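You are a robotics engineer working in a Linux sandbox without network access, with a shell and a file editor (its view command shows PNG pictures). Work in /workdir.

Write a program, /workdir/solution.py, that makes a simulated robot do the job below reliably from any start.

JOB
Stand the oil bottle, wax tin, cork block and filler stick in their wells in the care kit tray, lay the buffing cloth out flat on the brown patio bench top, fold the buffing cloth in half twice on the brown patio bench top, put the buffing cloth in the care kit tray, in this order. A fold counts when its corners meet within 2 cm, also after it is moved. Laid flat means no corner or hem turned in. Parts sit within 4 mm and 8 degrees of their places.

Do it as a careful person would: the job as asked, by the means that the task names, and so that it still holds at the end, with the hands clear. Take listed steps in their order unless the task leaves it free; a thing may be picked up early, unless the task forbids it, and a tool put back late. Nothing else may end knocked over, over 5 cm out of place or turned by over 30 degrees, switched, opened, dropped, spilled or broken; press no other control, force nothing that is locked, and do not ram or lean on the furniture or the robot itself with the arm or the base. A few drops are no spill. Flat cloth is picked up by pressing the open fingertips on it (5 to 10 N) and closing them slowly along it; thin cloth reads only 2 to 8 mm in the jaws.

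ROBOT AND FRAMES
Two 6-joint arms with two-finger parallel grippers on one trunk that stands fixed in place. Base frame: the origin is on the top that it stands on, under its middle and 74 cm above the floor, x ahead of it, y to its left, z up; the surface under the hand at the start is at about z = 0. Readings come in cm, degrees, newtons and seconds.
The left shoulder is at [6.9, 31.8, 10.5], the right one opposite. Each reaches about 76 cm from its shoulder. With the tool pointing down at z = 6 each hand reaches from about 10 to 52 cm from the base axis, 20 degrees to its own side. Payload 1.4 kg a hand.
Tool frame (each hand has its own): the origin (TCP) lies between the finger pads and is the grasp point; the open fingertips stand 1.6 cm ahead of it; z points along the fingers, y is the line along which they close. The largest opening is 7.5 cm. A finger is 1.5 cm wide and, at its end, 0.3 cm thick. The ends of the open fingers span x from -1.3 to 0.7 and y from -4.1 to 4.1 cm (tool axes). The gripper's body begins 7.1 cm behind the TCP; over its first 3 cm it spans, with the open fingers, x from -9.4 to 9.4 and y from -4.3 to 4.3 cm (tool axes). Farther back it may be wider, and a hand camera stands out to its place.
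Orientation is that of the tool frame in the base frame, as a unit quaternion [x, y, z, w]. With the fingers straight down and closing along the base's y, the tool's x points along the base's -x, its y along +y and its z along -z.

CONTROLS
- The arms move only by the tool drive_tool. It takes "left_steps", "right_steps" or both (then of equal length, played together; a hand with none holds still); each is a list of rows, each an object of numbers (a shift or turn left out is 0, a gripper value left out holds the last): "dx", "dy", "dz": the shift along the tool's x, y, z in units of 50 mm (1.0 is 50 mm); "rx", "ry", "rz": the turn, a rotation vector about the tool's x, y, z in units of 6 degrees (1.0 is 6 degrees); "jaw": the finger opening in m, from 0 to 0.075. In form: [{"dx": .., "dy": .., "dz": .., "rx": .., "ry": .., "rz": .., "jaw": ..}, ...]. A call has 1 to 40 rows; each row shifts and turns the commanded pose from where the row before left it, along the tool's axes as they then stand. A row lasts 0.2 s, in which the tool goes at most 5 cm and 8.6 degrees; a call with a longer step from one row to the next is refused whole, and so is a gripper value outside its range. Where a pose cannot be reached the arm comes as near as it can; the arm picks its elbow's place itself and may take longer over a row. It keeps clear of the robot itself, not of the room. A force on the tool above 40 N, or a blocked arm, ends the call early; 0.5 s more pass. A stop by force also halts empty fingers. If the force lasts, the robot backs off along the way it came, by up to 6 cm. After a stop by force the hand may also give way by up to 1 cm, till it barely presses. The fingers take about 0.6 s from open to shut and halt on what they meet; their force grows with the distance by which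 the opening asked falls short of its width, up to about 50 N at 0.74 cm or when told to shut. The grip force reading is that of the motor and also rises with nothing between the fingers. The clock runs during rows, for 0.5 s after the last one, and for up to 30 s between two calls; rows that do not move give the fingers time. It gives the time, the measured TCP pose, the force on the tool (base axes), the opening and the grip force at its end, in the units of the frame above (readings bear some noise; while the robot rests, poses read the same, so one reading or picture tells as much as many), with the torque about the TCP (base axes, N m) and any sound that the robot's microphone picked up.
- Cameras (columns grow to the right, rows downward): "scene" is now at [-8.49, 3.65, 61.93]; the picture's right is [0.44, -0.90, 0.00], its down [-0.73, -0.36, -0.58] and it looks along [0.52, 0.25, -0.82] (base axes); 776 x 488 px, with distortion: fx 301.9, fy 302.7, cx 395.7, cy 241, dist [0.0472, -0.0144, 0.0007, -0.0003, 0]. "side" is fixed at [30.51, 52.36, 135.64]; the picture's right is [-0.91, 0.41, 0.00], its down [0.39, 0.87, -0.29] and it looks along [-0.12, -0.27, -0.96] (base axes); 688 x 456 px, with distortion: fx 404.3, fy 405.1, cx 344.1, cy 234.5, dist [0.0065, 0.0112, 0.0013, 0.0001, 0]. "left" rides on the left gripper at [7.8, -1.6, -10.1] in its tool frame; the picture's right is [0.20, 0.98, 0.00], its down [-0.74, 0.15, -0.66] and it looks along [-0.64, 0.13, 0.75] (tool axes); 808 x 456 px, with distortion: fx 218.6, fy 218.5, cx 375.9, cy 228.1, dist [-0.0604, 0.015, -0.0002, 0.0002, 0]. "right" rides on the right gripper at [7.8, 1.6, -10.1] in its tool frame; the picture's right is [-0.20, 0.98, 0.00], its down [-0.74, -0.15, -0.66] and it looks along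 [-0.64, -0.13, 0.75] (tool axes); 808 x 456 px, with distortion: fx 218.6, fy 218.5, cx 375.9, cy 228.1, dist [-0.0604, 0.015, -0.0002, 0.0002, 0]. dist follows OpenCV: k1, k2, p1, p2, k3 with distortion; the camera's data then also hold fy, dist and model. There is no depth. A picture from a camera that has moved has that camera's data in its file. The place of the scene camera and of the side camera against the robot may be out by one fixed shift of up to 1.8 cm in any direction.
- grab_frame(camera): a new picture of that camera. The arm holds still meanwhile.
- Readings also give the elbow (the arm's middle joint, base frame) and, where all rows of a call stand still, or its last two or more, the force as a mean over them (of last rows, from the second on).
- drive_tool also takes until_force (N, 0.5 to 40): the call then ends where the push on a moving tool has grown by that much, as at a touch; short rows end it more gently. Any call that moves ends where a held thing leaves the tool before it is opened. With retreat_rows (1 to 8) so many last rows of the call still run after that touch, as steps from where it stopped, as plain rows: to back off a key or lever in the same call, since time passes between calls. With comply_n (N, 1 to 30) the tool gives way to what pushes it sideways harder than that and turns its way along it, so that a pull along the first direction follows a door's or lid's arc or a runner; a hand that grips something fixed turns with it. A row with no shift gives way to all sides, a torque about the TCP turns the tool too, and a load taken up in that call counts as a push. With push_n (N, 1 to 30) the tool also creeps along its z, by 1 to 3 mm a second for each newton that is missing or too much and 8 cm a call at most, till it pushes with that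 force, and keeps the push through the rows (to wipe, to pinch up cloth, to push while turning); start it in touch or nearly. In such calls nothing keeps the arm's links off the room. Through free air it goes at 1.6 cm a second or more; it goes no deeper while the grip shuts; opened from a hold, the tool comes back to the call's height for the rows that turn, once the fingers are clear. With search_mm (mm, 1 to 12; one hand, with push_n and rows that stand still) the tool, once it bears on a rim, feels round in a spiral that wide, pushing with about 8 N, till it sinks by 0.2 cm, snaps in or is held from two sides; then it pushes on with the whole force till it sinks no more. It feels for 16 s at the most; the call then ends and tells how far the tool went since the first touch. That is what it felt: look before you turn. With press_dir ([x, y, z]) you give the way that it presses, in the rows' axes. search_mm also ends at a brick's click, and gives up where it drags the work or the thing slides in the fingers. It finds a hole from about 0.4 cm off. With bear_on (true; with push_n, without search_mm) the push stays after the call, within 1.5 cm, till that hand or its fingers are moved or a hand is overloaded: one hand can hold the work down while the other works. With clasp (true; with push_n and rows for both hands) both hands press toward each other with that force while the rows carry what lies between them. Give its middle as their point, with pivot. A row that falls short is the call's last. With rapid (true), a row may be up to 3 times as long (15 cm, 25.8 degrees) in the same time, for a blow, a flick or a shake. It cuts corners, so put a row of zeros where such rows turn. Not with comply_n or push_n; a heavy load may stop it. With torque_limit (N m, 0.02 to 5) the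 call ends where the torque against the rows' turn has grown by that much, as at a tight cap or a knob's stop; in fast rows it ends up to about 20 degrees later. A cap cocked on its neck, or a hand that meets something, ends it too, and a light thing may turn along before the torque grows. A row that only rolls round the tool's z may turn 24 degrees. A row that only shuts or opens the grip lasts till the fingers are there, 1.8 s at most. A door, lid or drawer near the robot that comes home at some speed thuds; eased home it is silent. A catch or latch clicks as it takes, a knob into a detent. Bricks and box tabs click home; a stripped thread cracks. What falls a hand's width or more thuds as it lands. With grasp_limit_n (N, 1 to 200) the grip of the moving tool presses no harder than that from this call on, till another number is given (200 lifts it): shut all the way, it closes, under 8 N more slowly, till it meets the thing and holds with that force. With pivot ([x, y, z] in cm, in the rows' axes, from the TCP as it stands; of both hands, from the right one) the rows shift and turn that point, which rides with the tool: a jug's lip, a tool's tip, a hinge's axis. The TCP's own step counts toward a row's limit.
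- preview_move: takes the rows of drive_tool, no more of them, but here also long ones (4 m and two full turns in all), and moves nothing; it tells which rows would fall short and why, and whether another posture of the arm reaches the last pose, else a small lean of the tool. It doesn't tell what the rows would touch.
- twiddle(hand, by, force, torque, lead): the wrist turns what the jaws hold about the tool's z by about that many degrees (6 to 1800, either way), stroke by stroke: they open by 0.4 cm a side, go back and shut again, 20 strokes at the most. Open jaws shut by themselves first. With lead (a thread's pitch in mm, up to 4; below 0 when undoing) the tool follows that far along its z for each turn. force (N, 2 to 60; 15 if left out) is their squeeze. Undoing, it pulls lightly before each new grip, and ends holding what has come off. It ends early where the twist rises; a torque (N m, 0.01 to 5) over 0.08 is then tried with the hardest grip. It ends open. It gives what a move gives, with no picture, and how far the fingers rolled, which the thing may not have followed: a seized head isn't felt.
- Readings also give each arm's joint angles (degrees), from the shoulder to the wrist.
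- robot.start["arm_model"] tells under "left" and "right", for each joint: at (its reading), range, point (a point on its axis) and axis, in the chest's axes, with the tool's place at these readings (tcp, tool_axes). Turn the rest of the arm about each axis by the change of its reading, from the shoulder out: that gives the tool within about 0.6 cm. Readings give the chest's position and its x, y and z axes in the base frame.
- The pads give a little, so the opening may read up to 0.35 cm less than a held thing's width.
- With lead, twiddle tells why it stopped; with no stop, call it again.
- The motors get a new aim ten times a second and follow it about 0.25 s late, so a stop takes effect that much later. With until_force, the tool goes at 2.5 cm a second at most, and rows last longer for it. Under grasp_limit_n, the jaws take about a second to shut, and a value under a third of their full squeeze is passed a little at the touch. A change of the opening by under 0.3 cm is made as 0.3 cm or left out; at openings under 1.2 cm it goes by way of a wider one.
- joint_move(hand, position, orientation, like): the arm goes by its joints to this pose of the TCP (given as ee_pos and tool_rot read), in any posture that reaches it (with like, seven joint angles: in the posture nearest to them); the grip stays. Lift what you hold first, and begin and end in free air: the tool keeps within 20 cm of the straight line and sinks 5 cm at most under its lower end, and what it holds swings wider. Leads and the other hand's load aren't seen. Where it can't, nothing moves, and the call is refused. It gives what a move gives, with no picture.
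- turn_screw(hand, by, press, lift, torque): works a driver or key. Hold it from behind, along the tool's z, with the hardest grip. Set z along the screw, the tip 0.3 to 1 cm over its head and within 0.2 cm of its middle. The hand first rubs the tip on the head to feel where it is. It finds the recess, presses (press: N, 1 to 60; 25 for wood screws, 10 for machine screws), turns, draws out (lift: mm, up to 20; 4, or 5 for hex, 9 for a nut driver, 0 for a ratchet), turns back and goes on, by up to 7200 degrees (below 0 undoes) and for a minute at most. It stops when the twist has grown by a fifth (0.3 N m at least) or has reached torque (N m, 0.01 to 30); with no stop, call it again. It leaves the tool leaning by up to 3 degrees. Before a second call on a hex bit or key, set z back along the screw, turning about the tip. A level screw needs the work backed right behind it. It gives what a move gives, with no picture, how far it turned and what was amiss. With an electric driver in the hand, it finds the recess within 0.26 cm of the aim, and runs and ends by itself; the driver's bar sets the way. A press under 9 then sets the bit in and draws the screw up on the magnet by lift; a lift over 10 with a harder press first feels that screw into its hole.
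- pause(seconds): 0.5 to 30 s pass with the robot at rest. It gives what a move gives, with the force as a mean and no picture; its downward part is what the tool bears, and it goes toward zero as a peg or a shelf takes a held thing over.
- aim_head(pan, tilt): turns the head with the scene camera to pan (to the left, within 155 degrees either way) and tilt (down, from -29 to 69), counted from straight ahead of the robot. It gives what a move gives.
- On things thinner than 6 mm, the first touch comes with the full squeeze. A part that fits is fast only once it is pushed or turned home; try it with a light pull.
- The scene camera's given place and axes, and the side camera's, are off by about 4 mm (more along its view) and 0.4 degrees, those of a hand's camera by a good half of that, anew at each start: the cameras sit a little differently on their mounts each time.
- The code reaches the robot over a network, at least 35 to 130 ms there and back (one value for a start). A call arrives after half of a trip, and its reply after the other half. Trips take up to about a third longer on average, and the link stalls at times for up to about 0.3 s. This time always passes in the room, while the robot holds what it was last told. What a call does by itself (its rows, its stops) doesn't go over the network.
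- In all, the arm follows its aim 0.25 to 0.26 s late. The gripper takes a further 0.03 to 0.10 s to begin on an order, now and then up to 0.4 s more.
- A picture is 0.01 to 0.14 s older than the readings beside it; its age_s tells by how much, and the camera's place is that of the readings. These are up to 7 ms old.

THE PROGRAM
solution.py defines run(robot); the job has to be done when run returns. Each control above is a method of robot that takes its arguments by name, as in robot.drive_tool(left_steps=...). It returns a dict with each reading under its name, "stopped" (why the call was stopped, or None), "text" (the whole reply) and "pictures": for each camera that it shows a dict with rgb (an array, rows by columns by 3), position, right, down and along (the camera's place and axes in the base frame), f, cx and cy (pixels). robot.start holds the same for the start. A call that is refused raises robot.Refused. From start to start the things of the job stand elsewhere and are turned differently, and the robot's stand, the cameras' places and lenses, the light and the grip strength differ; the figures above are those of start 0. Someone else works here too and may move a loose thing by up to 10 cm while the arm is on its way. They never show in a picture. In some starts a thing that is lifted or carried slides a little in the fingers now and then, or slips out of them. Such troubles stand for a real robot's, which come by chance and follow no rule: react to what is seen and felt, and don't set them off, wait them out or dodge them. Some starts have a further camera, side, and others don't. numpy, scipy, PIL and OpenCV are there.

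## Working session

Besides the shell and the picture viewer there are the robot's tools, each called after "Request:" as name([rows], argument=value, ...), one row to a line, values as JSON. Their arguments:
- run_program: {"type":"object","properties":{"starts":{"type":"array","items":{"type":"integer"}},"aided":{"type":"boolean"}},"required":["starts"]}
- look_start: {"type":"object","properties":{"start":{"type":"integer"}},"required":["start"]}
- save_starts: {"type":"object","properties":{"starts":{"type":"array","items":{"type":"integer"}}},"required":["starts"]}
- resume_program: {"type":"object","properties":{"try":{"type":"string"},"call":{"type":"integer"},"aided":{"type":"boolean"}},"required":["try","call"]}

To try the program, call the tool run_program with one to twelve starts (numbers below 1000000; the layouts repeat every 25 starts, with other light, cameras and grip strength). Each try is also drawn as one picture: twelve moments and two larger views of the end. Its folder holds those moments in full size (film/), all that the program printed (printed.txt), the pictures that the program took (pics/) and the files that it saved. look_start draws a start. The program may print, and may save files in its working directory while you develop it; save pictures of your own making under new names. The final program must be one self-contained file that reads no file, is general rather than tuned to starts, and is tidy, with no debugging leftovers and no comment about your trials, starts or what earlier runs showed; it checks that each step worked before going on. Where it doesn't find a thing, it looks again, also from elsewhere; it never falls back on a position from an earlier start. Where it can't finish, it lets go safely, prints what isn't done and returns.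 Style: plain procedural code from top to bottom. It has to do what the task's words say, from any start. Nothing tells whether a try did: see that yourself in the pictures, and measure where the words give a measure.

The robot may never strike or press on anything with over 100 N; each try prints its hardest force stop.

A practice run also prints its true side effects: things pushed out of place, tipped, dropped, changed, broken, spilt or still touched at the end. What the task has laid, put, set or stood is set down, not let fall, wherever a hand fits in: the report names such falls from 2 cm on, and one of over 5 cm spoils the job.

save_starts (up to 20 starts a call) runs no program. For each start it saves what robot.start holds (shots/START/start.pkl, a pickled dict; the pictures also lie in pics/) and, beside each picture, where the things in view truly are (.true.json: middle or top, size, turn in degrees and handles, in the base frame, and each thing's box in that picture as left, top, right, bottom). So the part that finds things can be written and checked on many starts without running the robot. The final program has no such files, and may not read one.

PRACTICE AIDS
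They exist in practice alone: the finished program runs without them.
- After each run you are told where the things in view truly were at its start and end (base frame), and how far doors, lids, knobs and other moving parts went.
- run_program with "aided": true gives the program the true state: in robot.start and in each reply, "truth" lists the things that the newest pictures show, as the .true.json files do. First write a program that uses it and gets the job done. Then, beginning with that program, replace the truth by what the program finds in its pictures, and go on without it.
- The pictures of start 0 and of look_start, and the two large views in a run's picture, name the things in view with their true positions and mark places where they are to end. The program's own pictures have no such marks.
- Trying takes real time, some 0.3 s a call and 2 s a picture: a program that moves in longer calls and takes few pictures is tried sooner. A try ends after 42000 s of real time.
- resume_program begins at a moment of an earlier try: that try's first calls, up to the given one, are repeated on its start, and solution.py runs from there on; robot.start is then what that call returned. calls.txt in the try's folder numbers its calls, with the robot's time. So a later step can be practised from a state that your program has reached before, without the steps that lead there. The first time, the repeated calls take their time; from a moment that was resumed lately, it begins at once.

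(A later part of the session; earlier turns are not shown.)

```bash
cd /workdir && cat dev/src/74_flatten.py dev/src/76_fold.py dev/src/90_run.py
```

```text
# --------------------------------------------------------------------------- laying the cloth out


def left_lane(job):
    """The y along which the left hand works beside the tray."""
    return min(place_points(job.tray, box_corners((-16.5, 16.5), (-12.8, 12.8), (0,)))[:, 1].min() - 6, -3.0)


def hem_place(job, hand, outward, apart):
    """Where a hand ends up that lays the cloth outward, as far as the left arm reaches, or inward."""
    lane = left_lane(job)
    far = ARM_BASE["left"][0] + math.sqrt(56.5 ** 2 - min(45.0, ARM_BASE["left"][1] - lane) ** 2)
    return np.array([far if outward else 21.5, lane - apart * (hand == "right")])


def round_base(hand, radius, angle, z):
    return at_height(ARM_BASE[hand][:2] + radius * direction(angle), z)


def draw_out(job, shape):
    """Lift the cloth by an outlying tip and draw it out along the bench; gives the way that its tail points."""
    options = []
    for tip, hand in itertools.product(shape.outline[sharp_corners(shape.outline, 150)], HANDS):
        yaw = bearing(hand, tip) + wrap(heading(tip - shape.middle) - bearing(hand, tip), 180)
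        cost, pose = pinch_near(job, hand, shape, tip, yaw, 1.6, {skew: abs(skew) / 30 for skew in range(-75, 76, 25)})
        options.append((cost - norm(tip - shape.middle) + 4 * (hand == "left"), hand, pose))
    _, hand, pose = min(options, key=lambda option: option[0], default=(0, None, None))
    if not pose:
        raise Trouble("the cloth is out of reach")
    take(job, shape, {hand: pose}, aim=False)
    head = np.array((20, -22) if hand == "left" else (24, -36))
    way, landing = head - (53, left_lane(job) - 1), landing_pose(job, hand, head, bearing(hand, head))
    start, finish = bearing(hand, pose[0]), lay_start(landing, way, 47)
    carry(job, {hand: [at_height(tip_of(pose), 20), round_base(hand, 29, start, 55)]}, {hand: attitude(start, 20)}, 3.5)
    arc = [easy_pose(job, hand, round_base(hand, 28, angle, 56), pitch=60) for angle in np.linspace(start, bearing(hand, finish), 4)[1:]]
    follow(job, joint_paths(job, {hand: arc}))
    carry(job, {hand: [finish]}, {hand: landing[1]})
    note(job, job.robot.pause(seconds=2))
    draw_down(job, {hand: landing}, way, 47)
    let_go(job, [hand])
    return -unit(way)


def skew_costs(job, hand, outward):
    """The drawback of each turn of the jaws against the hem: askew they hold badly, and one that the arm
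    can't keep till the end twists the corner."""
    skews = np.arange(-105 if hand == "left" else -45, 106, 15)
    kept = np.array([skew for skew in skews if pinch_pose(job, hand, hem_place(job, hand, outward, 31), skew, 1.5)] + [360])
    return {skew: 1.2 * abs(math.sin(math.radians(2 * skew))) + abs(skew) / 150 + np.abs(kept - skew).min() / 14 for skew in skews}


def plan_lay(job, shape, ends, skews):
    """How the left and the right hand take the cloth at two points of its outline and which way they lay it, or None."""
    yaw = wrap(heading(ends[0] - ends[1]) - 90)
    outward = (shape.middle - ends[0]) @ direction(yaw) < 0
    if abs(yaw) > 120:
        return None
    costs, poses = zip(*(pinch_near(job, hand, shape, end, yaw, 1.2, skews[hand, outward]) for hand, end in zip(HANDS, ends)))
    if not all(poses) or any(arm_gap(job, {hand: must_reach(job, hand, raised(job, hand, pose, height))
                                           for hand, pose in zip(HANDS, poses)}) < 3 for height in (0, 13)):
        return None
    return SimpleNamespace(cost=sum(costs) + (not outward), spots=dict(zip(HANDS, poses)), yaw=yaw, outward=outward, ends=ends)


def choose_hold(job, shape, trail):
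    """The plan to lift the cloth by a corner that has trailed, and as much of a hem beside it as lies open; or None."""
    edge, holds, best = shape.outline, [], (-math.inf, None)
    corners = sharp_corners(edge, 135)
    skews = {key: skew_costs(job, *key) for key in itertools.product(HANDS, (True, False))}
    for first, way in itertools.product(corners, (1, -1)):
        lag = (edge[corners] @ trail).max() - edge[first] @ trail
        for end, bow, at_corner in stretches(edge, corners, first, way):
            length = norm(end - edge[first])
            merit = min(length, CLOTH_SIDE) - 1.2 * max(0, lag - 2) - 2.5 * max(0, bow - 0.9 - 0.04 * length) + 5 * (at_corner and length > 31)
            holds += [(merit + 4 * (length < 31), (edge[first], end)), (merit, (end, edge[first]))]
    for merit, ends in sorted(holds, key=lambda hold: -hold[0]):
        plan = plan_lay(job, shape, ends, skews) if merit - 6 > max(best[0], -5) else None
        if plan and merit - plan.cost > best[0]:
            best = merit - plan.cost, plan
    job.trace("hold", round(best[0], 1))
    return best[1]


def hands_apart(job):
    return norm(tip_of(tool(job, "left")) - tip_of(tool(job, "right")))


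def stretch(job):
    """Draw the right hand away till the taut cloth holds it back; gives the distance between the hands."""
    tip, apart = tip_of(tool(job, "right")), hands_apart(job)
    for extra in np.arange(1.5, 1.25 * CLOTH_SIDE - apart, 1.5):
        carry(job, {"right": [tip - (0, extra, 0)]})
        if apart + extra - hands_apart(job) > 1.3:
            break
    return hands_apart(job)


def lay_out(job, shape, plan):
    """Lift the cloth with both hands, stretch it and draw it down on the bench; gives the way that its tail points."""
    def landings(apart):
        return {hand: landing_pose(job, hand, hem_place(job, hand, plan.outward, apart), yaw_of(plan.spots[hand]) - plan.yaw) for hand in HANDS}

    take(job, shape, plan.spots)
    start, height, swing, profile = (24, 33, 11, SWOOP) if plan.outward else (job.edge + 1.5, 36.5, 0, DRAG)
    way = np.array([hem_place(job, "left", plan.outward, 0)[0] - start, 0])
    spots, routes = landings(max(hands_apart(job) - 1, 17)), {}
    carry(job, {hand: [at_height(tip_of(tool(job, hand)), 13)] for hand in HANDS})
    for hand in HANDS:
        first, last = tip_of(tool(job, hand)), lay_start(spots[hand], way, height, swing)
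        routes[hand] = [at_height((first + last) / 2, 27), last]
    carry(job, routes, {hand: spots[hand][1] for hand in HANDS})
    spots = landings(stretch(job) - 0.3)
    job.trace("apart", round(hands_apart(job), 1), [(round(wrap(yaw_of(plan.spots[h]) - plan.yaw)), round(yaw_of(spots[h]))) for h in HANDS])
    check_grips(job)
    draw_down(job, spots, way, height, swing, profile)
    press(job, spots, dict.fromkeys(HANDS, 3.0), (0.8, 0.3))
    # The inner fingers stay put while the outer ones spread the corners.
    spread = {hand: spots[hand][1][:2, 1] * np.clip(spots[hand][1][:2, 1] @ (2 * np.sign(way[0]), side), -2.4, 2.4)
              for hand, side in zip(HANDS, (1.2, -2.4))}
    stroke(job, spots, spread, dict.fromkeys(HANDS, np.linspace(1.3, PINCH_OPENING + 0.5, 5)))
    return -unit(way)


def smooth_out(job, shape, quad):
    """Stroke the cloth outward over each corner, which also lays a bent one down, while the other hand holds the opposite one."""
    for corners in (quad.corners[[1, 3]], quad.corners[[0, 2]]):
        ways = {hand: unit(corner - corners.mean(0)) for hand, corner in zip(HANDS, corners)}
        spots = {hand: landing_pose(job, hand, corner - 5.5 * ways[hand], bearing(hand, corner)) for hand, corner in zip(HANDS, corners)}
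        hover(job, shape if corners[0, 0] < corners[1, 0] else None, spots, 1.3)
        for stroking, holding in (HANDS, HANDS[::-1]):
            press(job, spots, {stroking: 2.0, holding: 7.0})
            stroke(job, {stroking: spots[stroking]}, {stroking: 5.8 * ways[stroking]}, force=2.0, rise=2.5)
            glide(job, {stroking: [above(spots[stroking], 2.5)], holding: [above(spots[holding], 2.5)]})


def lay_flat(job):
    """Lift and lay the cloth, each time by corners that trailed the time before, till it is seen to lie flat.

    When that brings no gain, a hem or corner is tucked under: then the cloth is turned round, or turned over.
    """
    trail, smoothed, best, stalls = np.zeros(2), 0, 0.0, 0
    for _ in range(30):
        try:
            shape = see_cloth(job)
            job.hook("flat", shape)
            best, stalls = (shape.cover, 0) if shape.cover > best + 0.03 else (best, stalls + 1)
            quad = four_sides(shape) if shape.cover > 0.87 else None
            if quad and (quad.sides.min() < 32 or abs(wrap(heading(quad.corners[0] - quad.corners[1]))) > 15):
                quad = None
            if quad and quad.gaps.max() < 1.0 and shape.cover > 0.92 and quad.sides.min() > 33.3:
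                return shape
            if quad and smoothed < 2 and quad.gaps.max() < 4:
                smoothed += 1
                smooth_out(job, shape, quad)
                continue
            turn_over, smoothed = bool(quad) and quad.gaps.max() >= 1.0, 0
            if stalls >= 3 and 0.55 < shape.cover < 0.87 and best < 0.87:
                trail, best = np.zeros(2), 0.0
                job.trace("turn round")
                slide(job, shape.middle, np.array([37.0, -22.0]), -80, {"left": 9 * direction(130), "right": -9 * direction(130)}, 0, 5.0)
                continue
            plan = choose_hold(job, shape, np.array([1.0, 0.0]) if turn_over else trail) if shape.middle[1] < 25 else None
            if plan:
                plan.outward &= not turn_over
                job.trace("lay", np.array(plan.ends).round().tolist(), round(plan.yaw), plan.outward, "OVER" * int(turn_over))
            trail = lay_out(job, shape, plan) if plan else draw_out(job, shape)
            job.failed_spots = []
        except Trouble as trouble:
            job.trace("TROUBLE", trouble)
            put_cloth_down(job)
    raise Trouble("the cloth doesn't come to lie flat")
# --------------------------------------------------------------------------- folding and stowing the cloth


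def facing_side(shape, angle):
    """The middle of a four-sided shape's side that faces most nearly a heading, that of the side opposite, and
    the heading which the first one faces."""
    corners = four_sides(shape).corners
    middles = (corners + np.roll(corners, -1, 0)) / 2
    side = np.argmax([unit(middles[k] - middles[k - 2]) @ direction(angle) for k in range(4)])
    return middles[side], middles[side - 2], heading(middles[side] - middles[side - 2])


def centre_on(job, shape, spots, line):
    """Hover over poses on a line across the cloth; gives them shifted to where it reaches equally far on both sides."""
    hover(job, shape, spots, RIDGE_OPENING)
    centred = {}
    for hand, (position, axes) in spots.items():
        left, right = cloth_reach(job, hand, line)
        across = at_height(direction(line + 90), 0)
        shift = (tip_of(tool(job, hand)) - tip_of(spots[hand])) @ across + (left - right) / 2
        job.trace("  centre", hand, round(left, 1), round(right, 1), round(shift, 1))
        centred[hand] = position + across * shift * (abs(shift) < 1.2 and abs(left + right - CLOTH_SIDE) < 2), axes
    return centred


def raise_ridge(job, spots, force, *grip):
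    """Pinch up the cloth at these poses."""
    come_to(job, {hand: above(pose, 1.6) for hand, pose in spots.items()})
    pinch(job, spots, dict.fromkeys(spots, force), *grip)
    if not all(holds_cloth(job, hand) for hand in spots):
        raise Trouble("the fingers don't get hold of the cloth's middle")


def check_halves(job, spots, line):
    """Lift the pinched line a little; the cloth has to slope down from it equally far on both sides."""
    carry(job, {hand: [at_height(tip_of(pose), 7)] for hand, pose in spots.items()}, step=2)
    note(job, job.robot.pause(seconds=0.5))
    reach = np.array([cloth_reach(job, hand, line) for hand in HANDS])
    job.trace("  tent", reach.round(1).tolist())
    job.hook("tent")
    if np.abs(reach[:, 0] - reach[:, 1]).max() > 1.9:
        raise Trouble("the cloth isn't held by its middle")


def drape(job, spots, line, lane, lean):
    """Lift the cloth by the line between two pinches till its halves hang together, and draw it down towards the robot."""
    check_halves(job, spots, line)
    first, apart = tip_of(spots["left"])[:2], norm((tip_of(spots["left"]) - tip_of(spots["right"]))[:2])

    def move(stops):
        routes = {hand: [] for hand in HANDS}
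        for (point, z, share), hand in itertools.product(stops, HANDS):
            angle = line + share * (-89 - line)
            tip = at_height(point + (hand == "right") * (apart + 0.3 + 0.7 * share) * direction(angle), z)
            axes = rot(at_height(share * lean * direction(angle), 0)) @ rot_z(angle - line) @ spots[hand][1]
            routes[hand].append(nearest_pose(job, hand, tip, axes, job.q[hand]))
        follow(job, joint_paths(job, routes, 2), apart=-1.5)

    start = np.array([46.0, lane])
    move([(first + way * (start - first), z, share) for way, z, share in ((0, 11, 0.2), (0.1, 15, 0.5), (0.3, 19, 0.8), (1, 20, 1))])
    check_grips(job)
    move([(np.array([job.edge + 1.5, lane]), 20, 1)])
    note(job, job.robot.pause(seconds=1))
    job.hook("hang")
    move([(np.array([x, lane]), z, 1) for x, z in ((job.edge + 1.5, 11), (job.edge - 4, 10), (job.edge - 21, 9), (29, 4.5))])
    set_jaws(job, dict.fromkeys(HANDS, [PINCH_OPENING]))
    carry(job, {hand: [tip_of(tool(job, hand)) + (0, side, 5), tip_of(tool(job, hand)) + (3, 4 * side, 9)]
                for hand, side in zip(HANDS, (1, -1))}, step=2)


def see_fold(job, length, excess=2.2, gap=2.5):
    """Look at the folded cloth, which has to be a rectangle of that length, without layers that stand out."""
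    shape = see_cloth(job)
    job.hook("fold", shape)
    quad = four_sides(shape)
    off = np.sort(quad.sides) - (FOLDED_SIDE, FOLDED_SIDE, length, length)
    if off.min() < -3 or off.max() > excess or quad.gaps.max() > gap:
        raise Trouble("the fold has come out askew")
    return shape


def fold_once(job, shape):
    """Fold the flat cloth by the middles of its side hems; the fold ends up towards the robot."""
    left, right, angle = facing_side(shape, 90)
    line = angle - 180
    spots = {"left": pinch_pose(job, "left", left + 1.6 * direction(line), line),
             "right": pinch_pose(job, "right", right - 1.6 * direction(line), angle)}
    if not all(spots.values()):
        slide(job, shape.middle, shape.middle - (0, 3), 0, {"right": 14 * direction(line)}, 7.5, 5.0)
        raise Trouble("the cloth is out of reach")
    spots = centre_on(job, shape, spots, line)
    # Bearing down draws the far-stretched left arm back a little.
    spots["left"] = nudge(spots["left"], (0.45, 0, 0, 0, 0, 0))
    raise_ridge(job, spots, 7.0)
    drape(job, spots, line, left_lane(job), 30)
    return see_fold(job, CLOTH_SIDE)


def slide(job, start, goal, turn, touches, opening, force):
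    """Press fingertips on the cloth at these offsets from a point, and slide that to a goal with a turn.

    The hands draw apart a little on the way, which keeps the cloth taut.
    """
    def pose(hand, yaw, pitch, share, z=0.1):
        point = start + share * (goal - start) + rot_z(share * turn)[:2, :2] @ touches[hand] * (1 + 0.12 * share ** 0.7)
        axes = attitude(yaw + (share - 0.5) * turn)
        return nearest_pose(job, hand, at_height(point, z), rot(-pitch * rot_z(bearing(hand, point))[:, 1]) @ axes)

    def options(hand):
        for offset, pitch in itertools.product(range(-60, 61, 30), (0, 20)):
            yaw = bearing(hand, tip_of(pose(hand, 0, 0, 0.5))) + offset
            poses = [pose(hand, yaw, pitch, share) for share in (0, 0.5, 1)]
            twist = max(abs(wrap(yaw_of(p) - yaw - share * turn)) for p, share in zip(poses, (-0.5, 0, 0.5)))
            merit = min(3, clearance(job, hand, poses, opening + 1).min()) - twist / 8 - pitch / 60 - abs(offset) / 600
            yield SimpleNamespace(hand=hand, merit=merit, stance=(hand, yaw, pitch), joints=[must_reach(job, hand, p) for p in poses])

    def merit(choice):
        return sum(option.merit for option in choice) + min(
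            4, *(arm_gap(job, {**job.q, **{option.hand: option.joints[k] for option in choice}}) for k in range(3)))

    stances = {option.hand: option.stance for option in max(itertools.product(*map(options, touches)), key=merit)}
    shares = eased(max(3, norm(goal - start) + 0.22 * abs(turn)) / 1.5 + 1)
    travel(job, {hand: pose(*stance, 0, 3.5) for hand, stance in stances.items()}, dict.fromkeys(stances, opening))
    press(job, {hand: pose(*stance, 0) for hand, stance in stances.items()}, dict.fromkeys(stances, force))
    follow(job, {hand: [must_reach(job, hand, pose(*stance, share)) for share in shares] for hand, stance in stances.items()},
           forces=dict.fromkeys(stances, [force] * len(shares)))
    carry(job, {hand: [tip_of(tool(job, hand)) + 6 * UP] for hand in stances}, step=2)


def fold_again(job, shape):
    """Turn the halved cloth till both hands can get at its middle, and fold it there.

    It takes wide jaws, pressed hard, to raise a ridge of both layers, and a light grip not to squeeze the inner one out.
    """
    fold, hems, angle = facing_side(shape, 180)
    for _ in range(3):
        if abs(wrap(angle - 115)) < 7:
            break
        slide(job, (fold + hems) / 2, np.array([37.0, -21.0]), 1.05 * wrap(115 - angle),
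              {hand: 3 * direction(angle) + 12 * direction(angle + side) for hand, side in zip(HANDS, (-90, 90))}, 0, 5.0)
        shape = see_fold(job, CLOTH_SIDE)
        fold, hems, angle = facing_side(shape, 125)
    line = wrap(angle - 180)
    # Bearing down hard shifts the hands a little towards the robot.
    ahead = 0.25 * direction(line + 90)
    spots = {"left": tip_pose(at_height(fold + ahead + 1.1 * direction(line), 0), attitude(line, 30)),
             "right": tip_pose(at_height(hems + ahead - 2.4 * direction(line), 0), attitude(line, -12))}
    hover(job, shape, spots, WIDE_OPENING)
    raise_ridge(job, spots, 20.0, 1.6, 8)
    job.hook("shut")
    drape(job, spots, line, -13.0, 40)
    return see_fold(job, FOLDED_SIDE, 2.1, 1.0)


def fold_cloth(job):
    """Lay the cloth flat and fold it twice; a fold that goes wrong is begun again from the flat cloth."""
    job.edge = bench_edge(job)
    for _ in range(5):
        shape = lay_flat(job)
        try:
            return fold_again(job, fold_once(job, shape))
        except Trouble as trouble:
            job.trace("TROUBLE", trouble)
            problem = trouble
            put_cloth_down(job)
    raise Trouble(problem)


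def pinch_fold(job, hand, point, angle):
    """Pinch a fold that faces a heading: one finger stays put on the cloth while the other scoops the fold up."""
    def pose(opening, z=0.1):
        tip = point - (3.2 - opening / 2) * direction(angle)
        return nearest_pose(job, hand, at_height(tip, z + ground_level(job, at_height(tip, 0))), attitude(angle - 90))

    travel(job, {hand: pose(RIDGE_OPENING, 4)}, {hand: RIDGE_OPENING})
    come_to(job, {hand: pose(RIDGE_OPENING, 1.6)})
    press(job, {hand: pose(RIDGE_OPENING, 0)}, {hand: 7.0})
    for _ in range(6):
        openings = np.linspace(width(job, hand), 1.3, 2 + int(max(0, width(job, hand) - 1.3) / 0.45))[1:]
        try:
            follow(job, {hand: [must_reach(job, hand, pose(opening)) for opening in openings]}, {hand: openings}, {hand: [7.0] * len(openings)})
            break
        except Trouble:
            pass
    shut_along(job, {hand: pose(0.6, 0)}, {hand: 5.0}, 0, False)
    if not holds_cloth(job, hand):
        raise Trouble("the fingers don't get hold of the folded cloth")


def stow(job, shape):
    """Turn the folded cloth's last fold towards the tray, and draw it by that fold over the wall into the bay."""
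    angle, problem = 180.0, "it doesn't stay in the bay"
    for _ in range(8):
        try:
            if shape is None:
                park(job)
                view = look_towards(job, job.tray[0] - (0, 10, 0))
                view.hidden = cv2.dilate(yellowness(view), np.ones((7, 7))) > 0.5
                follow_tray(job, view)
                shape = cloth_shape(job, view, 1.0) or see_cloth(job)
                job.hook("stow", shape)
            bay = compose(job.tray, (at_height(BAY_CENTRE, 0), np.eye(3)))
            if np.all(np.abs(place_points(invert(bay), np.c_[shape.outline, np.zeros(len(shape.outline))])[:, :2]) < np.add(BAY_HALF, 0.3)):
                return
            fold, hems, angle = facing_side(shape, angle)
            x, y, _ = place_points(invert(bay), at_height(fold, 0))
            wall, shape = -TRAY_HALF[1], None
            turn = wrap(heading(bay[1][:, 1]) - angle)
            if y < wall and (abs(turn) > 15 or abs(x) > 4 or y > wall - 2.5):
                slide(job, (fold + hems) / 2, place_points(bay, (0, wall - 13, 0))[:2], 1.12 * turn, {"right": np.zeros(2)}, 7.5, 6.0)
                angle += turn
                continue
            pinch_fold(job, "left", fold, angle)
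            route = [(x, y - 2, 3.5)] + [(0, along, 7) for along in (wall - 1, wall + 8, 5) if along > y] + [(0, 8, 3)]
            carry(job, {"left": place_points(bay, route)}, {"left": bay[1] @ DOWN}, 2)
            let_go(job, ["left"], 3.5)
        except Trouble as trouble:
            job.trace("TROUBLE", trouble)
            problem, shape = trouble, None
            let_go(job, [hand for hand in HANDS if tip_of(tool(job, hand))[2] < 10] or ["left"], 3.5)
    raise Trouble(problem)
# --------------------------------------------------------------------------- the job


def run(robot):
    job = begin(robot)
    undone = [f"stand the {part.name} in its well" for part in PARTS] + ["lay out and fold the cloth", "put the cloth in the tray"]
    try:
        rise_clear(job)
        calibrate(job)
        for part in PARTS:
            stand_in_well(job, part)
            undone.pop(0)
        shape = fold_cloth(job)
        undone.pop(0)
        stow(job, shape)
        undone.pop(0)
        park(job)
    except Trouble as trouble:
        print(f"Stopped: {trouble}. Not done: {'; '.join(undone)}.")
```

```bash
cd /workdir && cat dev/src/00_head.py dev/src/40_motion.py dev/src/50_looking.py
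```

```text
"""Stock the care kit tray: stand four parts in their wells, then flatten, fold and stow the cloth.

Lengths are in cm and angles in degrees, in the robot's base frame unless said otherwise.
"""
import itertools
import math
from types import SimpleNamespace

import cv2
import numpy as np
from scipy.optimize import least_squares
from scipy.spatial.transform import Rotation

HANDS = ("left", "right")
UP = np.array([0.0, 0.0, 1.0])
DOWN = np.diag([-1.0, 1.0, -1.0])

# The arms: pan, shoulder, elbow, wrist pitch, wrist side and roll.
ARM_BASE = {"left": np.array([6.0, 30.0, 10.5]), "right": np.array([6.0, -30.0, 10.5])}
SHOULDER_OUT, UPPER_ARM, WRIST_LINK = 2.0, 26.4, 7.4
FOREARM = np.array([24.5, 0.0, 6.0])
TOOL_OFFSET = np.array([4.4, 0.0, 16.63])
FINGERTIP = np.array([0.1, 0.0, 1.6])
JOINT_LOW = np.array([-148.0, -88.0, -68.0, -178.0, -88.0, -118.0])
JOINT_HIGH = np.array([148.0, 118.0, 57.0, -2.0, 88.0, 118.0])
FRICTION_LAG = np.array([0.37, 1.12, 0.86, 0.78, 0.7, 0.74])
STIFFNESS = np.array([80.0, 80.0, 80.0, 10.0, 10.0, 10.0])
# How far out an arm may be: its joints' zeros, its base's place, and its camera's place and aim.
ERROR_SPREAD = np.array([1.5, 1.5, 2.0, 2.5, 2.5, 4.0] + [2.0] * 3 + [0.15] * 3 + [0.3] * 3)
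# Tool poses from which a hand's camera sees the tray: offset from the tray, pitch, side tilt and roll.
CALIBRATION_VIEWS = {
    "left": (((0, 4, 20), 22, 0, 0), ((12, -4, 19), 27, 0, 0), ((8, 8, 19), 22, 0, -40),
             ((-2, -12, 20), 25, 0, 50), ((-6, 0, 18), 15, 20, 0)),
    "right": (((0, -14, 22), 35, 0, 0), ((-10, -14, 20), 22, 0, 0), ((-12, -8, 22), 30, 0, -40),
              ((6, -20, 20), 27, 0, 50), ((6, -24, 24), 35, 30, 40)),
}

# The tray, in its own frame: the origin is under its middle, x points to the rack with the wells.
TRAY_HALF, TRAY_HEIGHT, TRAY_FLOOR, RACK_TOP = (16.5, 12.8), 3.6, 0.6, 2.3
BAY_CENTRE, BAY_HALF = np.array([-3.93, 0.0]), (11.94, 12.17)
RACK_CENTRE, RACK_HALF = np.array([12.2, 0.0]), (3.67, 12.17)
TRAY_WALLS = (((-16.19, 0), (0.31, 12.8)), ((8.27, 0), (0.26, 12.8)), ((16.19, 0), (0.31, 12.8)),
              ((0, -12.49), (16.5, 0.31)), ((0, 12.49), (16.5, 0.31)))

# Colours against the bench's, as logarithms (brightness when lit from above, red over green, green over blue),
# and how loosely they hold: steel mirrors what is round it.
AMBER, BROWN, BLACK = (-0.1, 0.2, 0.3, 1), (-0.1, 0.02, 0.13, 1), (-0.35, -0.25, -0.25, 1)
STEEL, YELLOW, CORK = (0.15, -0.22, -0.12, 2.2), (0.31, -0.07, 0.7, 1), (0.25, -0.03, 0.11, 1)
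GREY, GREEN, ORANGE = (0.5, -0.19, -0.17, 1), (0.1, -0.3, -0.16, 1), (0.24, 0.02, 0.16, 1)
SHADE = np.array([-0.75, 0.07, 0.06])
# The parts in the order of the job. A size is a radius or two half sides; grip is how far above the foot
# the fingers end; sure is the score from which a sighting counts.
# A profile runs from the foot to the top's middle: share of the size, height, colour from there on.
PARTS = (
    SimpleNamespace(name="oil bottle", size=(1.95,), height=10.4, grip=4.0, sure=0.95, well=(2.08,), seat=np.array([12.28, -8.85]),
                    profile=((1, 0, BROWN), (1, 7.25, AMBER), (0.59, 8.55, BLACK), (0.59, 10.4, BLACK), (0, 10.4, None))),
    SimpleNamespace(name="wax tin", size=(2.7,), height=3.8, grip=2.05, sure=1.0, well=(2.83,), seat=np.array([12.28, -2.23]),
                    profile=((1, 0, STEEL), (1, 3.8, None), (0.91, 3.8, YELLOW), (0, 3.8, None))),
    SimpleNamespace(name="cork block", size=(2.8, 1.8), height=3.8, grip=2.05, sure=1.25, well=(2.95, 1.95), seat=np.array([12.28, 5.02]),
                    profile=((1, 0, CORK), (1, 3.8, CORK), (0, 3.8, None))),
    SimpleNamespace(name="filler stick", size=(0.9,), height=6.8, grip=4.3, sure=1.05, well=(1.03,), seat=np.array([12.28, 9.84]),
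                    profile=((1, 0, GREY), (1, 2.0, GREEN), (1, 4.35, ORANGE), (1, 6.8, ORANGE), (0, 6.8, None))),
)
GRIP_FORCE, GRIP_SLACK, RELEASE_SLACK = 40.0, 2.4, 1.0
CLOTH_SIDE, FOLDED_SIDE, PINCH_OPENING, RIDGE_OPENING, WIDE_OPENING = 35.0, 16.8, 4.0, 4.4, 7.4
# How hanging cloth is brought down, in shares of the way and of the height: onto the bench, or over its edge.
SWOOP = (0, 0.11, 0.4, 0.69, 0.89, 0.99, 1), (1, 0.91, 0.74, 0.54, 0.3, 0.1, 0)
DRAG = (0, 0, 0.14, 0.55, 0.84, 1), (1, 0.33, 0.32, 0.26, 0.08, 0)
# --------------------------------------------------------------------------- moving


class Trouble(Exception):
    """A step didn't go as planned; its text says how."""


def read_pose(reading, hand):
    return np.array(reading[hand + "_ee_pos"], float), Rotation.from_quat(reading[hand + "_tool_rot"]).as_matrix()


def note(job, reading):
    """Keep the readings of a reply."""
    job.reading = reading
    for hand, side in zip(HANDS, (-1, 1)):
        j = reading[hand + "_joint angles"]
        job.q[hand] = np.array([side * j[0], j[1], j[3] - 90, j[4] - 90, -side * (j[5] - 90), -side * j[6]])


def tool(job, hand):
    return true_pose(job, hand, job.q[hand])


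def width(job, hand):
    return job.reading[hand + "_width"]


def reachable(job, hand, pose):
    return joints_for(job, hand, pose) is not None


def row_between(a, b):
    shift, turn = a[1].T @ (b[0] - a[0]) / 5, rotvec(a[1].T @ b[1]) / 6
    return dict(zip(("dx", "dy", "dz", "rx", "ry", "rz"), np.r_[shift, turn].tolist()))


def steps_between(a, b, step, turn):
    return max(norm(b[0] - a[0]) / step, norm(rotvec(a[1].T @ b[1])) / turn)


def drive(job, rows, **options):
    """Play rows; a call that is stopped or falls short leaves the arms commanded to where they are."""
    try:
        note(job, job.robot.drive_tool(**{hand + "_steps": steps for hand, steps in rows.items()}, **options))
    except job.robot.Refused as refusal:
        raise Trouble(refusal)
    problem = job.reading["stopped"] or next((line for line in job.reading["text"].splitlines() if "out of reach" in line), None)
    if problem:
        job.command.update({hand: read_pose(job.reading, hand) for hand in (HANDS if job.reading["stopped"] else rows)})
        raise Trouble(problem)


def send(job, commands, jaws=None, **options):
    """Play equally long lists of commanded poses, splitting the steps that are too long for a row.

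    jaws gives a hand's opening, or a list of openings for its steps.
    """
    rows = {hand: [] for hand in commands}
    openings = {hand: np.atleast_1d(opening) for hand, opening in (jaws or {}).items()}
    for k, poses in enumerate(zip(*commands.values())):
        pieces = 1 + int(max(steps_between(job.command[hand], pose, 4.8, 8.3) for hand, pose in zip(commands, poses)))
        for hand, pose in zip(commands, poses):
            between = [blend(job.command[hand], pose, piece / pieces) for piece in range(pieces + 1)]
            rows[hand] += [row_between(a, b) for a, b in zip(between, between[1:])]
            job.command[hand] = pose
            if k < len(openings.get(hand, ())):
                rows[hand][-pieces]["jaw"] = min(float(openings[hand][k]), 7.5) / 100
    for first in range(0, len(next(iter(rows.values()))), 40):
        drive(job, {hand: rows[hand][first:first + 40] for hand in rows}, **options)


def give(hand, q, force):
    """How far the soft joints give way when the fingertips bear down with a force."""
    tips = [tip_of(forward(hand, q + 0.1 * step))[2] for step in np.r_[np.zeros((1, 6)), np.eye(6)]]
    return np.degrees(force * np.degrees((np.array(tips[1:]) - tips[0]) / 0.1) / 100 / STIFFNESS)


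def keeps_apart(job, paths, apart=1.2):
    """Whether the arms stay that far apart along these paths, or at least come no nearer than they are."""
    least = min(apart, arm_gap(job, job.q) - 0.3)
    return all(arm_gap(job, {**job.q, **dict(zip(paths, step))}) > least for step in zip(*paths.values()))


def follow(job, paths, jaws=None, forces=None, apart=1.2, **options):
    """Take the joints through equally long paths, each command leading by the joint's friction.

    forces tells for each hand and step how hard the fingertips are to bear down.
    """
    if not keeps_apart(job, paths, apart):
        raise Trouble("the arms would meet")
    commands = {}
    for hand, path in paths.items():
        previous, commanded = job.q[hand], inverse(hand, job.command[hand])
        lead = 0 if commanded is None else np.clip(commanded - previous, -FRICTION_LAG, FRICTION_LAG)
        commands[hand] = []
        for k, q in enumerate(path):
            aim = q - give(hand, q, forces[hand][k]) if forces else q
            moves = np.abs(aim - previous) > 0.04
            lead, previous = np.where(moves, np.sign(aim - previous) * FRICTION_LAG, lead), np.where(moves, aim, previous)
            commands[hand].append(forward(hand, aim + lead))
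    send(job, commands, jaws, **options)


def learn_drift(job, hand, q, share=0.25):
    """After a free move to these joint angles, correct what the arm is believed to be commanded to."""
    wanted, reached = forward(hand, q), forward(hand, job.q[hand])
    miss = np.r_[reached[0] - wanted[0], rotvec(reached[1] @ wanted[1].T)]
    job.command[hand] = nudge(job.command[hand], miss * max(share, 0.8 * (norm(miss[:3]) > 0.6)))
    return norm(miss[:3])


def eased(length):
    """Shares of a way of so many full steps, with shorter steps at both ends."""
    speeds = np.r_[0.35, 0.7, np.ones(max(0, math.ceil(length - 1.8))), 0.6, 0.3] if length > 1 else np.ones(2)
    return np.cumsum(speeds) / speeds.sum()


def must_reach(job, hand, pose):
    q = joints_for(job, hand, pose, -8)
    if q is None:
        raise Trouble(f"the {hand} hand can't reach {pose[0].round(1)}")
    return np.clip(q, JOINT_LOW, JOINT_HIGH)


def glide(job, routes, step=2.5, jaws=None):
    """Move the hands in straight lines through their routes' poses, in step with each other."""
    routes = {hand: [tool(job, hand), *route] for hand, route in routes.items()}
    legs = np.max([[steps_between(a, b, step, 6) + 1e-6 for a, b in zip(route, route[1:])] for route in routes.values()], axis=0)
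    marks = np.interp(eased(legs.sum()) * legs.sum(), np.r_[0, np.cumsum(legs)], np.arange(len(legs) + 1))
    places = [(min(int(mark), len(legs) - 1), mark) for mark in marks]
    follow(job, {hand: [must_reach(job, hand, blend(route[leg], route[leg + 1], mark - leg)) for leg, mark in places]
                 for hand, route in routes.items()}, jaws)


def joint_paths(job, routes, step=3.5):
    """Paths that turn each joint evenly from one pose of a route to the next, in step with each other."""
    stops = {hand: np.array([job.q[hand], *(must_reach(job, hand, pose) for pose in route)]) for hand, route in routes.items()}
    legs = 1e-6
    for hand, qs in stops.items():
        poses = [[forward(hand, q) for q in np.linspace(a, b, 5)] for a, b in zip(qs, qs[1:])]
        legs = np.maximum(legs, [4 * max(steps_between(a, b, step, 7) for a, b in zip(leg, leg[1:])) for leg in poses])
    marks = eased(legs.sum()) * legs.sum()
    return {hand: np.array([np.interp(marks, np.r_[0, np.cumsum(legs)], joint) for joint in qs.T]).T
            for hand, qs in stops.items()}


def raised(job, hand, pose, height):
    """The pose lifted straight up till the fingertips are at least at that height."""
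    tip = tip_of(pose)
    return pose if tip[2] >= height else nearest_pose(job, hand, at_height(tip, height), pose[1], joints_for(job, hand, pose))


def spare_room(job, hand, path, opening):
    """By how much a path clears everything beyond the berth that is wanted; that is less near its two ends."""
    poses = [true_pose(job, hand, q) for q in (job.q[hand], *path)]
    tips, room = np.array([tip_of(pose) for pose in poses]), clearance(job, hand, poses, opening)
    spare = []
    for values, wanted in ((room, 2.5), (tips[:, 2], 6.0)):
        allowed = [values[end] - 0.3 + 0.4 * np.linalg.norm(tips[:, :2] - tips[end, :2], axis=1) for end in (0, -1)]
        spare.append((values - np.minimum(wanted, np.min(allowed, axis=0))).min())
    return min(spare)


def travel(job, goals, jaws=None):
    """Take the hands to their goals through free air, going as high as it takes to clear everything."""
    options = []
    for height in (0, 8, 10.5, 13, 16, 20, 25, 30):
        paths = joint_paths(job, {hand: [raised(job, hand, pose, height * share) for pose, share in (
            (tool(job, hand), 0.5), (tool(job, hand), 1), (goal, 1), (goal, 0.5), (goal, 0))] for hand, goal in goals.items()})
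        options.append((min(spare_room(job, hand, path, max(width(job, hand), (jaws or {}).get(hand, 0)))
                            for hand, path in paths.items()), paths))
        if options[-1][0] >= 0:
            break
    spare, paths = max(options, key=lambda option: option[0])
    if spare < -1.2:
        raise Trouble("there is no free way for the hand")
    if len(goals) == 2 and not keeps_apart(job, paths):
        for hand in HANDS if keeps_apart(job, {"left": paths["left"]}) else HANDS[::-1]:
            travel(job, {hand: goals[hand]}, jaws and {hand: jaws[hand]})
        return
    follow(job, paths, jaws)
    if max(learn_drift(job, hand, path[-1]) for hand, path in paths.items()) > 3.5:
        raise Trouble("a hand didn't get to its place")


def carry(job, routes, axes=None, step=2.5):
    """Move the fingertips in straight lines through points, the tools keeping as near as they can to these axes."""
    poses = {hand: [] for hand in routes}
    for hand, route in routes.items():
        start, q = tool(job, hand), job.q[hand]
        points = np.array([tip_of(start), *route], float)
        for along in np.arange(1, 3 * len(route) + 1) / 3:
            tip = np.array([np.interp(along, np.arange(len(points)), values) for values in points.T])
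            wanted = blend(start, (start[0], axes[hand]), min(1.0, along / min(2, len(route))))[1] if axes else start[1]
            poses[hand].append(nearest_pose(job, hand, tip, wanted, q))
            q = must_reach(job, hand, poses[hand][-1])
    follow(job, joint_paths(job, poses, step))


def come_to(job, goals, step=1.5):
    """Go straight to poses nearby, let the arms settle and learn how far they fall short."""
    glide(job, {hand: [pose] for hand, pose in goals.items()}, step)
    note(job, job.robot.pause(seconds=0.5))
    for hand, pose in goals.items():
        learn_drift(job, hand, must_reach(job, hand, pose), 0.5)


def set_jaws(job, openings, **options):
    """Open or shut the fingers of still hands through these lists of openings."""
    drive(job, {hand: [{"jaw": min(opening, 7.5) / 100} for opening in steps] for hand, steps in openings.items()}, **options)


def bearing(hand, point):
    return heading(point[:2] - ARM_BASE[hand][:2])


def within_reach(job, hand, pose, margin=4.0):
    """The pose, with the tool tipped outward by as little as it takes for the arm to get there."""
    axis = -rot_z(bearing(hand, pose[0]))[:, 1]
    for tip in np.arange(0, 100, 1.5):
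        tipped = pose[0], rot(axis * tip) @ pose[1]
        if joints_for(job, hand, tipped, margin) is not None:
            return tipped
    raise Trouble(f"the {hand} hand can't reach {pose[0].round(1)}")


def nearest_pose(job, hand, tip, axes, q=None):
    """The pose with the fingertips at a point whose axes come as near to these as the arm allows."""
    if joints_for(job, hand, tip_pose(tip, axes), 7) is not None:
        return tip_pose(tip, axes)
    low, high = joint_low(tip[2] + 1.6) + 7, JOINT_HIGH - 7
    q = np.array([bearing(hand, tip), 20, -10, -60, 0, 0]) if q is None else np.clip(q, low + 0.1, high - 0.1)

    def misfit(q):
        pose = true_pose(job, hand, q)
        out = (pose[0] - pose[1] @ TOOL_OFFSET - ARM_BASE[hand])[:2] @ direction(q[0])
        return np.r_[(tip_of(pose) - tip) * 60, rotvec(pose[1] @ axes.T), 30 * max(0, 5 - out)]

    pose = true_pose(job, hand, least_squares(misfit, q, bounds=(low, high), max_nfev=40, ftol=1e-4).x)
    if norm(tip_of(pose) - tip) > 0.5:
        raise Trouble(f"the {hand} hand can't reach {np.round(tip, 1)}")
    return pose


def easy_pose(job, hand, point, roll=0.0, pitch=0.0):
    """The tool at a point, tipped outward by that pitch or as much more as it takes to get there."""
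    point = np.asarray(point, float)
    return within_reach(job, hand, (point, rot_z(bearing(hand, point)) @ rot_y(-pitch) @ rot_z(roll) @ DOWN))


def rest_pose(job, hand, angle=None):
    """Raised and turned outward, clear of the work and of the scene camera's view of it."""
    angle = (55 if hand == "left" else -70) if angle is None else angle
    return easy_pose(job, hand, at_height(ARM_BASE[hand][:2] + 30 * direction(angle), 24), pitch=30)


def park(job, hands=HANDS):
    away = {hand: rest_pose(job, hand) for hand in hands if norm(rest_pose(job, hand)[0] - tool(job, hand)[0]) > 3}
    if away:
        travel(job, away)
# --------------------------------------------------------------------------- looking and calibrating


def look(job, camera):
    """A new picture, with its camera's pose corrected by the calibration."""
    view = make_view(job.robot.grab_frame(camera=camera)["pictures"][camera])
    if camera in HANDS:
        q = inverse(camera, compose(view.given, invert(job.mount[camera])))
        view.q = job.q[camera] = job.q[camera] if q is None else q
        view.pose = camera_pose(job, camera, view.q)
        hide_hand(view, job.mount[camera], width(job, camera))
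    else:
        view.pose = view.given[0] + job.scene_error[:3], view.given[1] @ rot(job.scene_error[3:])
    return view


def look_towards(job, point):
    """A picture of the scene camera with the head turned to a point."""
    offset = at_height(point, 0) - job.head
    aim = np.array([heading(offset), min(65.0, math.degrees(math.atan2(-offset[2], norm(offset[:2]))))])
    if norm(aim - job.reading["head pan, tilt"]) > 4:
        note(job, job.robot.aim_head(pan=float(aim[0]), tilt=float(aim[1])))
    return look(job, "scene")


def calibrate_scene(job, view):
    """Correct the scene camera's pose by a view of it that has been fitted to the tray."""
    job.scene_error = np.r_[view.pose[0] - view.given[0], rotvec(view.given[1].T @ view.pose[1])]


def calibrate_arm(job, hand, match=None):
    """Fit the arm's errors to all its camera's sightings of the tray, this match being the newest."""
    if match:
        keep = slice(None, None, 1 + len(match.points) // 70)
        lens = SimpleNamespace(focal=match.view.focal, centre=match.view.centre, dist=match.view.dist)
        job.sightings[hand].append((lens, match.view.q, place_points(job.tray, match.points[keep]),
                                    match.pixels[keep], match.across[keep]))
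    home = np.array([0.0, 26.0, -16.0, -10.0, 0.0, 0.0])

    def misfit(errors):
        drift = true_pose(job, hand, home, errors)[0] - forward(hand, home)[0]
        return np.concatenate([errors / ERROR_SPREAD, drift / job.drift_spread] + [
            ((project(lens, points, camera_pose(job, hand, q, errors)) - pixels) * across).sum(1) / 1.2
            for lens, q, points, pixels, across in job.sightings[hand]])

    job.errors[hand] = least_squares(misfit, job.errors[hand], loss="soft_l1", f_scale=2, max_nfev=12).x
    return true_pose(job, hand, home)[0] - forward(hand, home)[0]


def sight_tray(job, hand):
    """Take a picture with a hand's camera and, if it shows the tray well, learn from it."""
    view = look(job, hand)
    expected = view.pose
    if not job.sightings[hand]:
        aim_at_rack(view, job.tray, 45, range(-9, 10, 3))
    match = fit_to_tray(view, job.tray)
    if match and len(match.points) > 150:
        calibrate_arm(job, hand, match)
    else:
        view.pose, match = expected, None
    return view, match


def calibrate(job):
    """Find the tray, and learn from views of it how far the arms' and cameras' readings are out."""
    for point in ((38, 8), (35, -25), (30, 40), (38, 8)):
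        view = look_towards(job, point)
        job.tray = spot_tray(view)
        if job.tray:
            break
    else:
        raise Trouble("the tray isn't in sight")
    for hand in HANDS:
        for offset, pitch, side, roll in CALIBRATION_VIEWS[hand]:
            point = job.tray[0] + offset
            pose = point, rot_z(bearing(hand, point)) @ rot_y(-pitch) @ rot_x(side) @ rot_z(roll) @ DOWN
            if reachable(job, hand, pose):
                travel(job, {hand: pose})
                note(job, job.robot.pause(seconds=0.5))
                sight_tray(job, hand)
        park(job, [hand])
        if len(job.sightings[hand]) < 3:
            raise Trouble(f"the {hand} hand's camera doesn't find the tray")
        if hand == "left":
            shift = at_height(calibrate_arm(job, hand), 0)
            job.tray, job.drift_spread = (job.tray[0] - shift, job.tray[1]), 0.25
            job.sightings[hand] = [(lens, q, points - shift, *rest) for lens, q, points, *rest in job.sightings[hand]]
            job.errors[hand][6:9] -= shift
            view.pose = view.pose[0] - shift, view.pose[1]
            fit_to_tray(view, job.tray, (0.4, 0.5), (4, 3, 2))
            calibrate_scene(job, view)


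def begin(robot):
    """The job's state, as the start gives it."""
    start = robot.start
    job = SimpleNamespace(
        robot=robot, q={}, command={hand: read_pose(start, hand) for hand in HANDS}, tray=None, places={}, failed_spots=[],
        head=np.array(start["pictures"]["scene"]["position"], float), scene_error=np.zeros(6), drift_spread=3.0,
        errors={hand: np.zeros(15) for hand in HANDS}, sightings={hand: [] for hand in HANDS},
        aim=dict.fromkeys(HANDS, np.zeros(3)),
        load=dict.fromkeys(HANDS, np.zeros((0, 3))),
        mount={hand: compose(invert(read_pose(start, hand)), given_pose(start["pictures"][hand])) for hand in HANDS})
    note(job, start)
    return job


def rise_clear(job):
    """Take both hands straight up, then to their rests."""
    routes = {}
    for hand in HANDS:
        position, axes = tool(job, hand)
        routes[hand] = [within_reach(job, hand, (position + rise * UP, axes)) for rise in (2, 5, 8, 12)]
    glide(job, routes)
    follow(job, joint_paths(job, {hand: [rest_pose(job, hand)] for hand in HANDS}))
```

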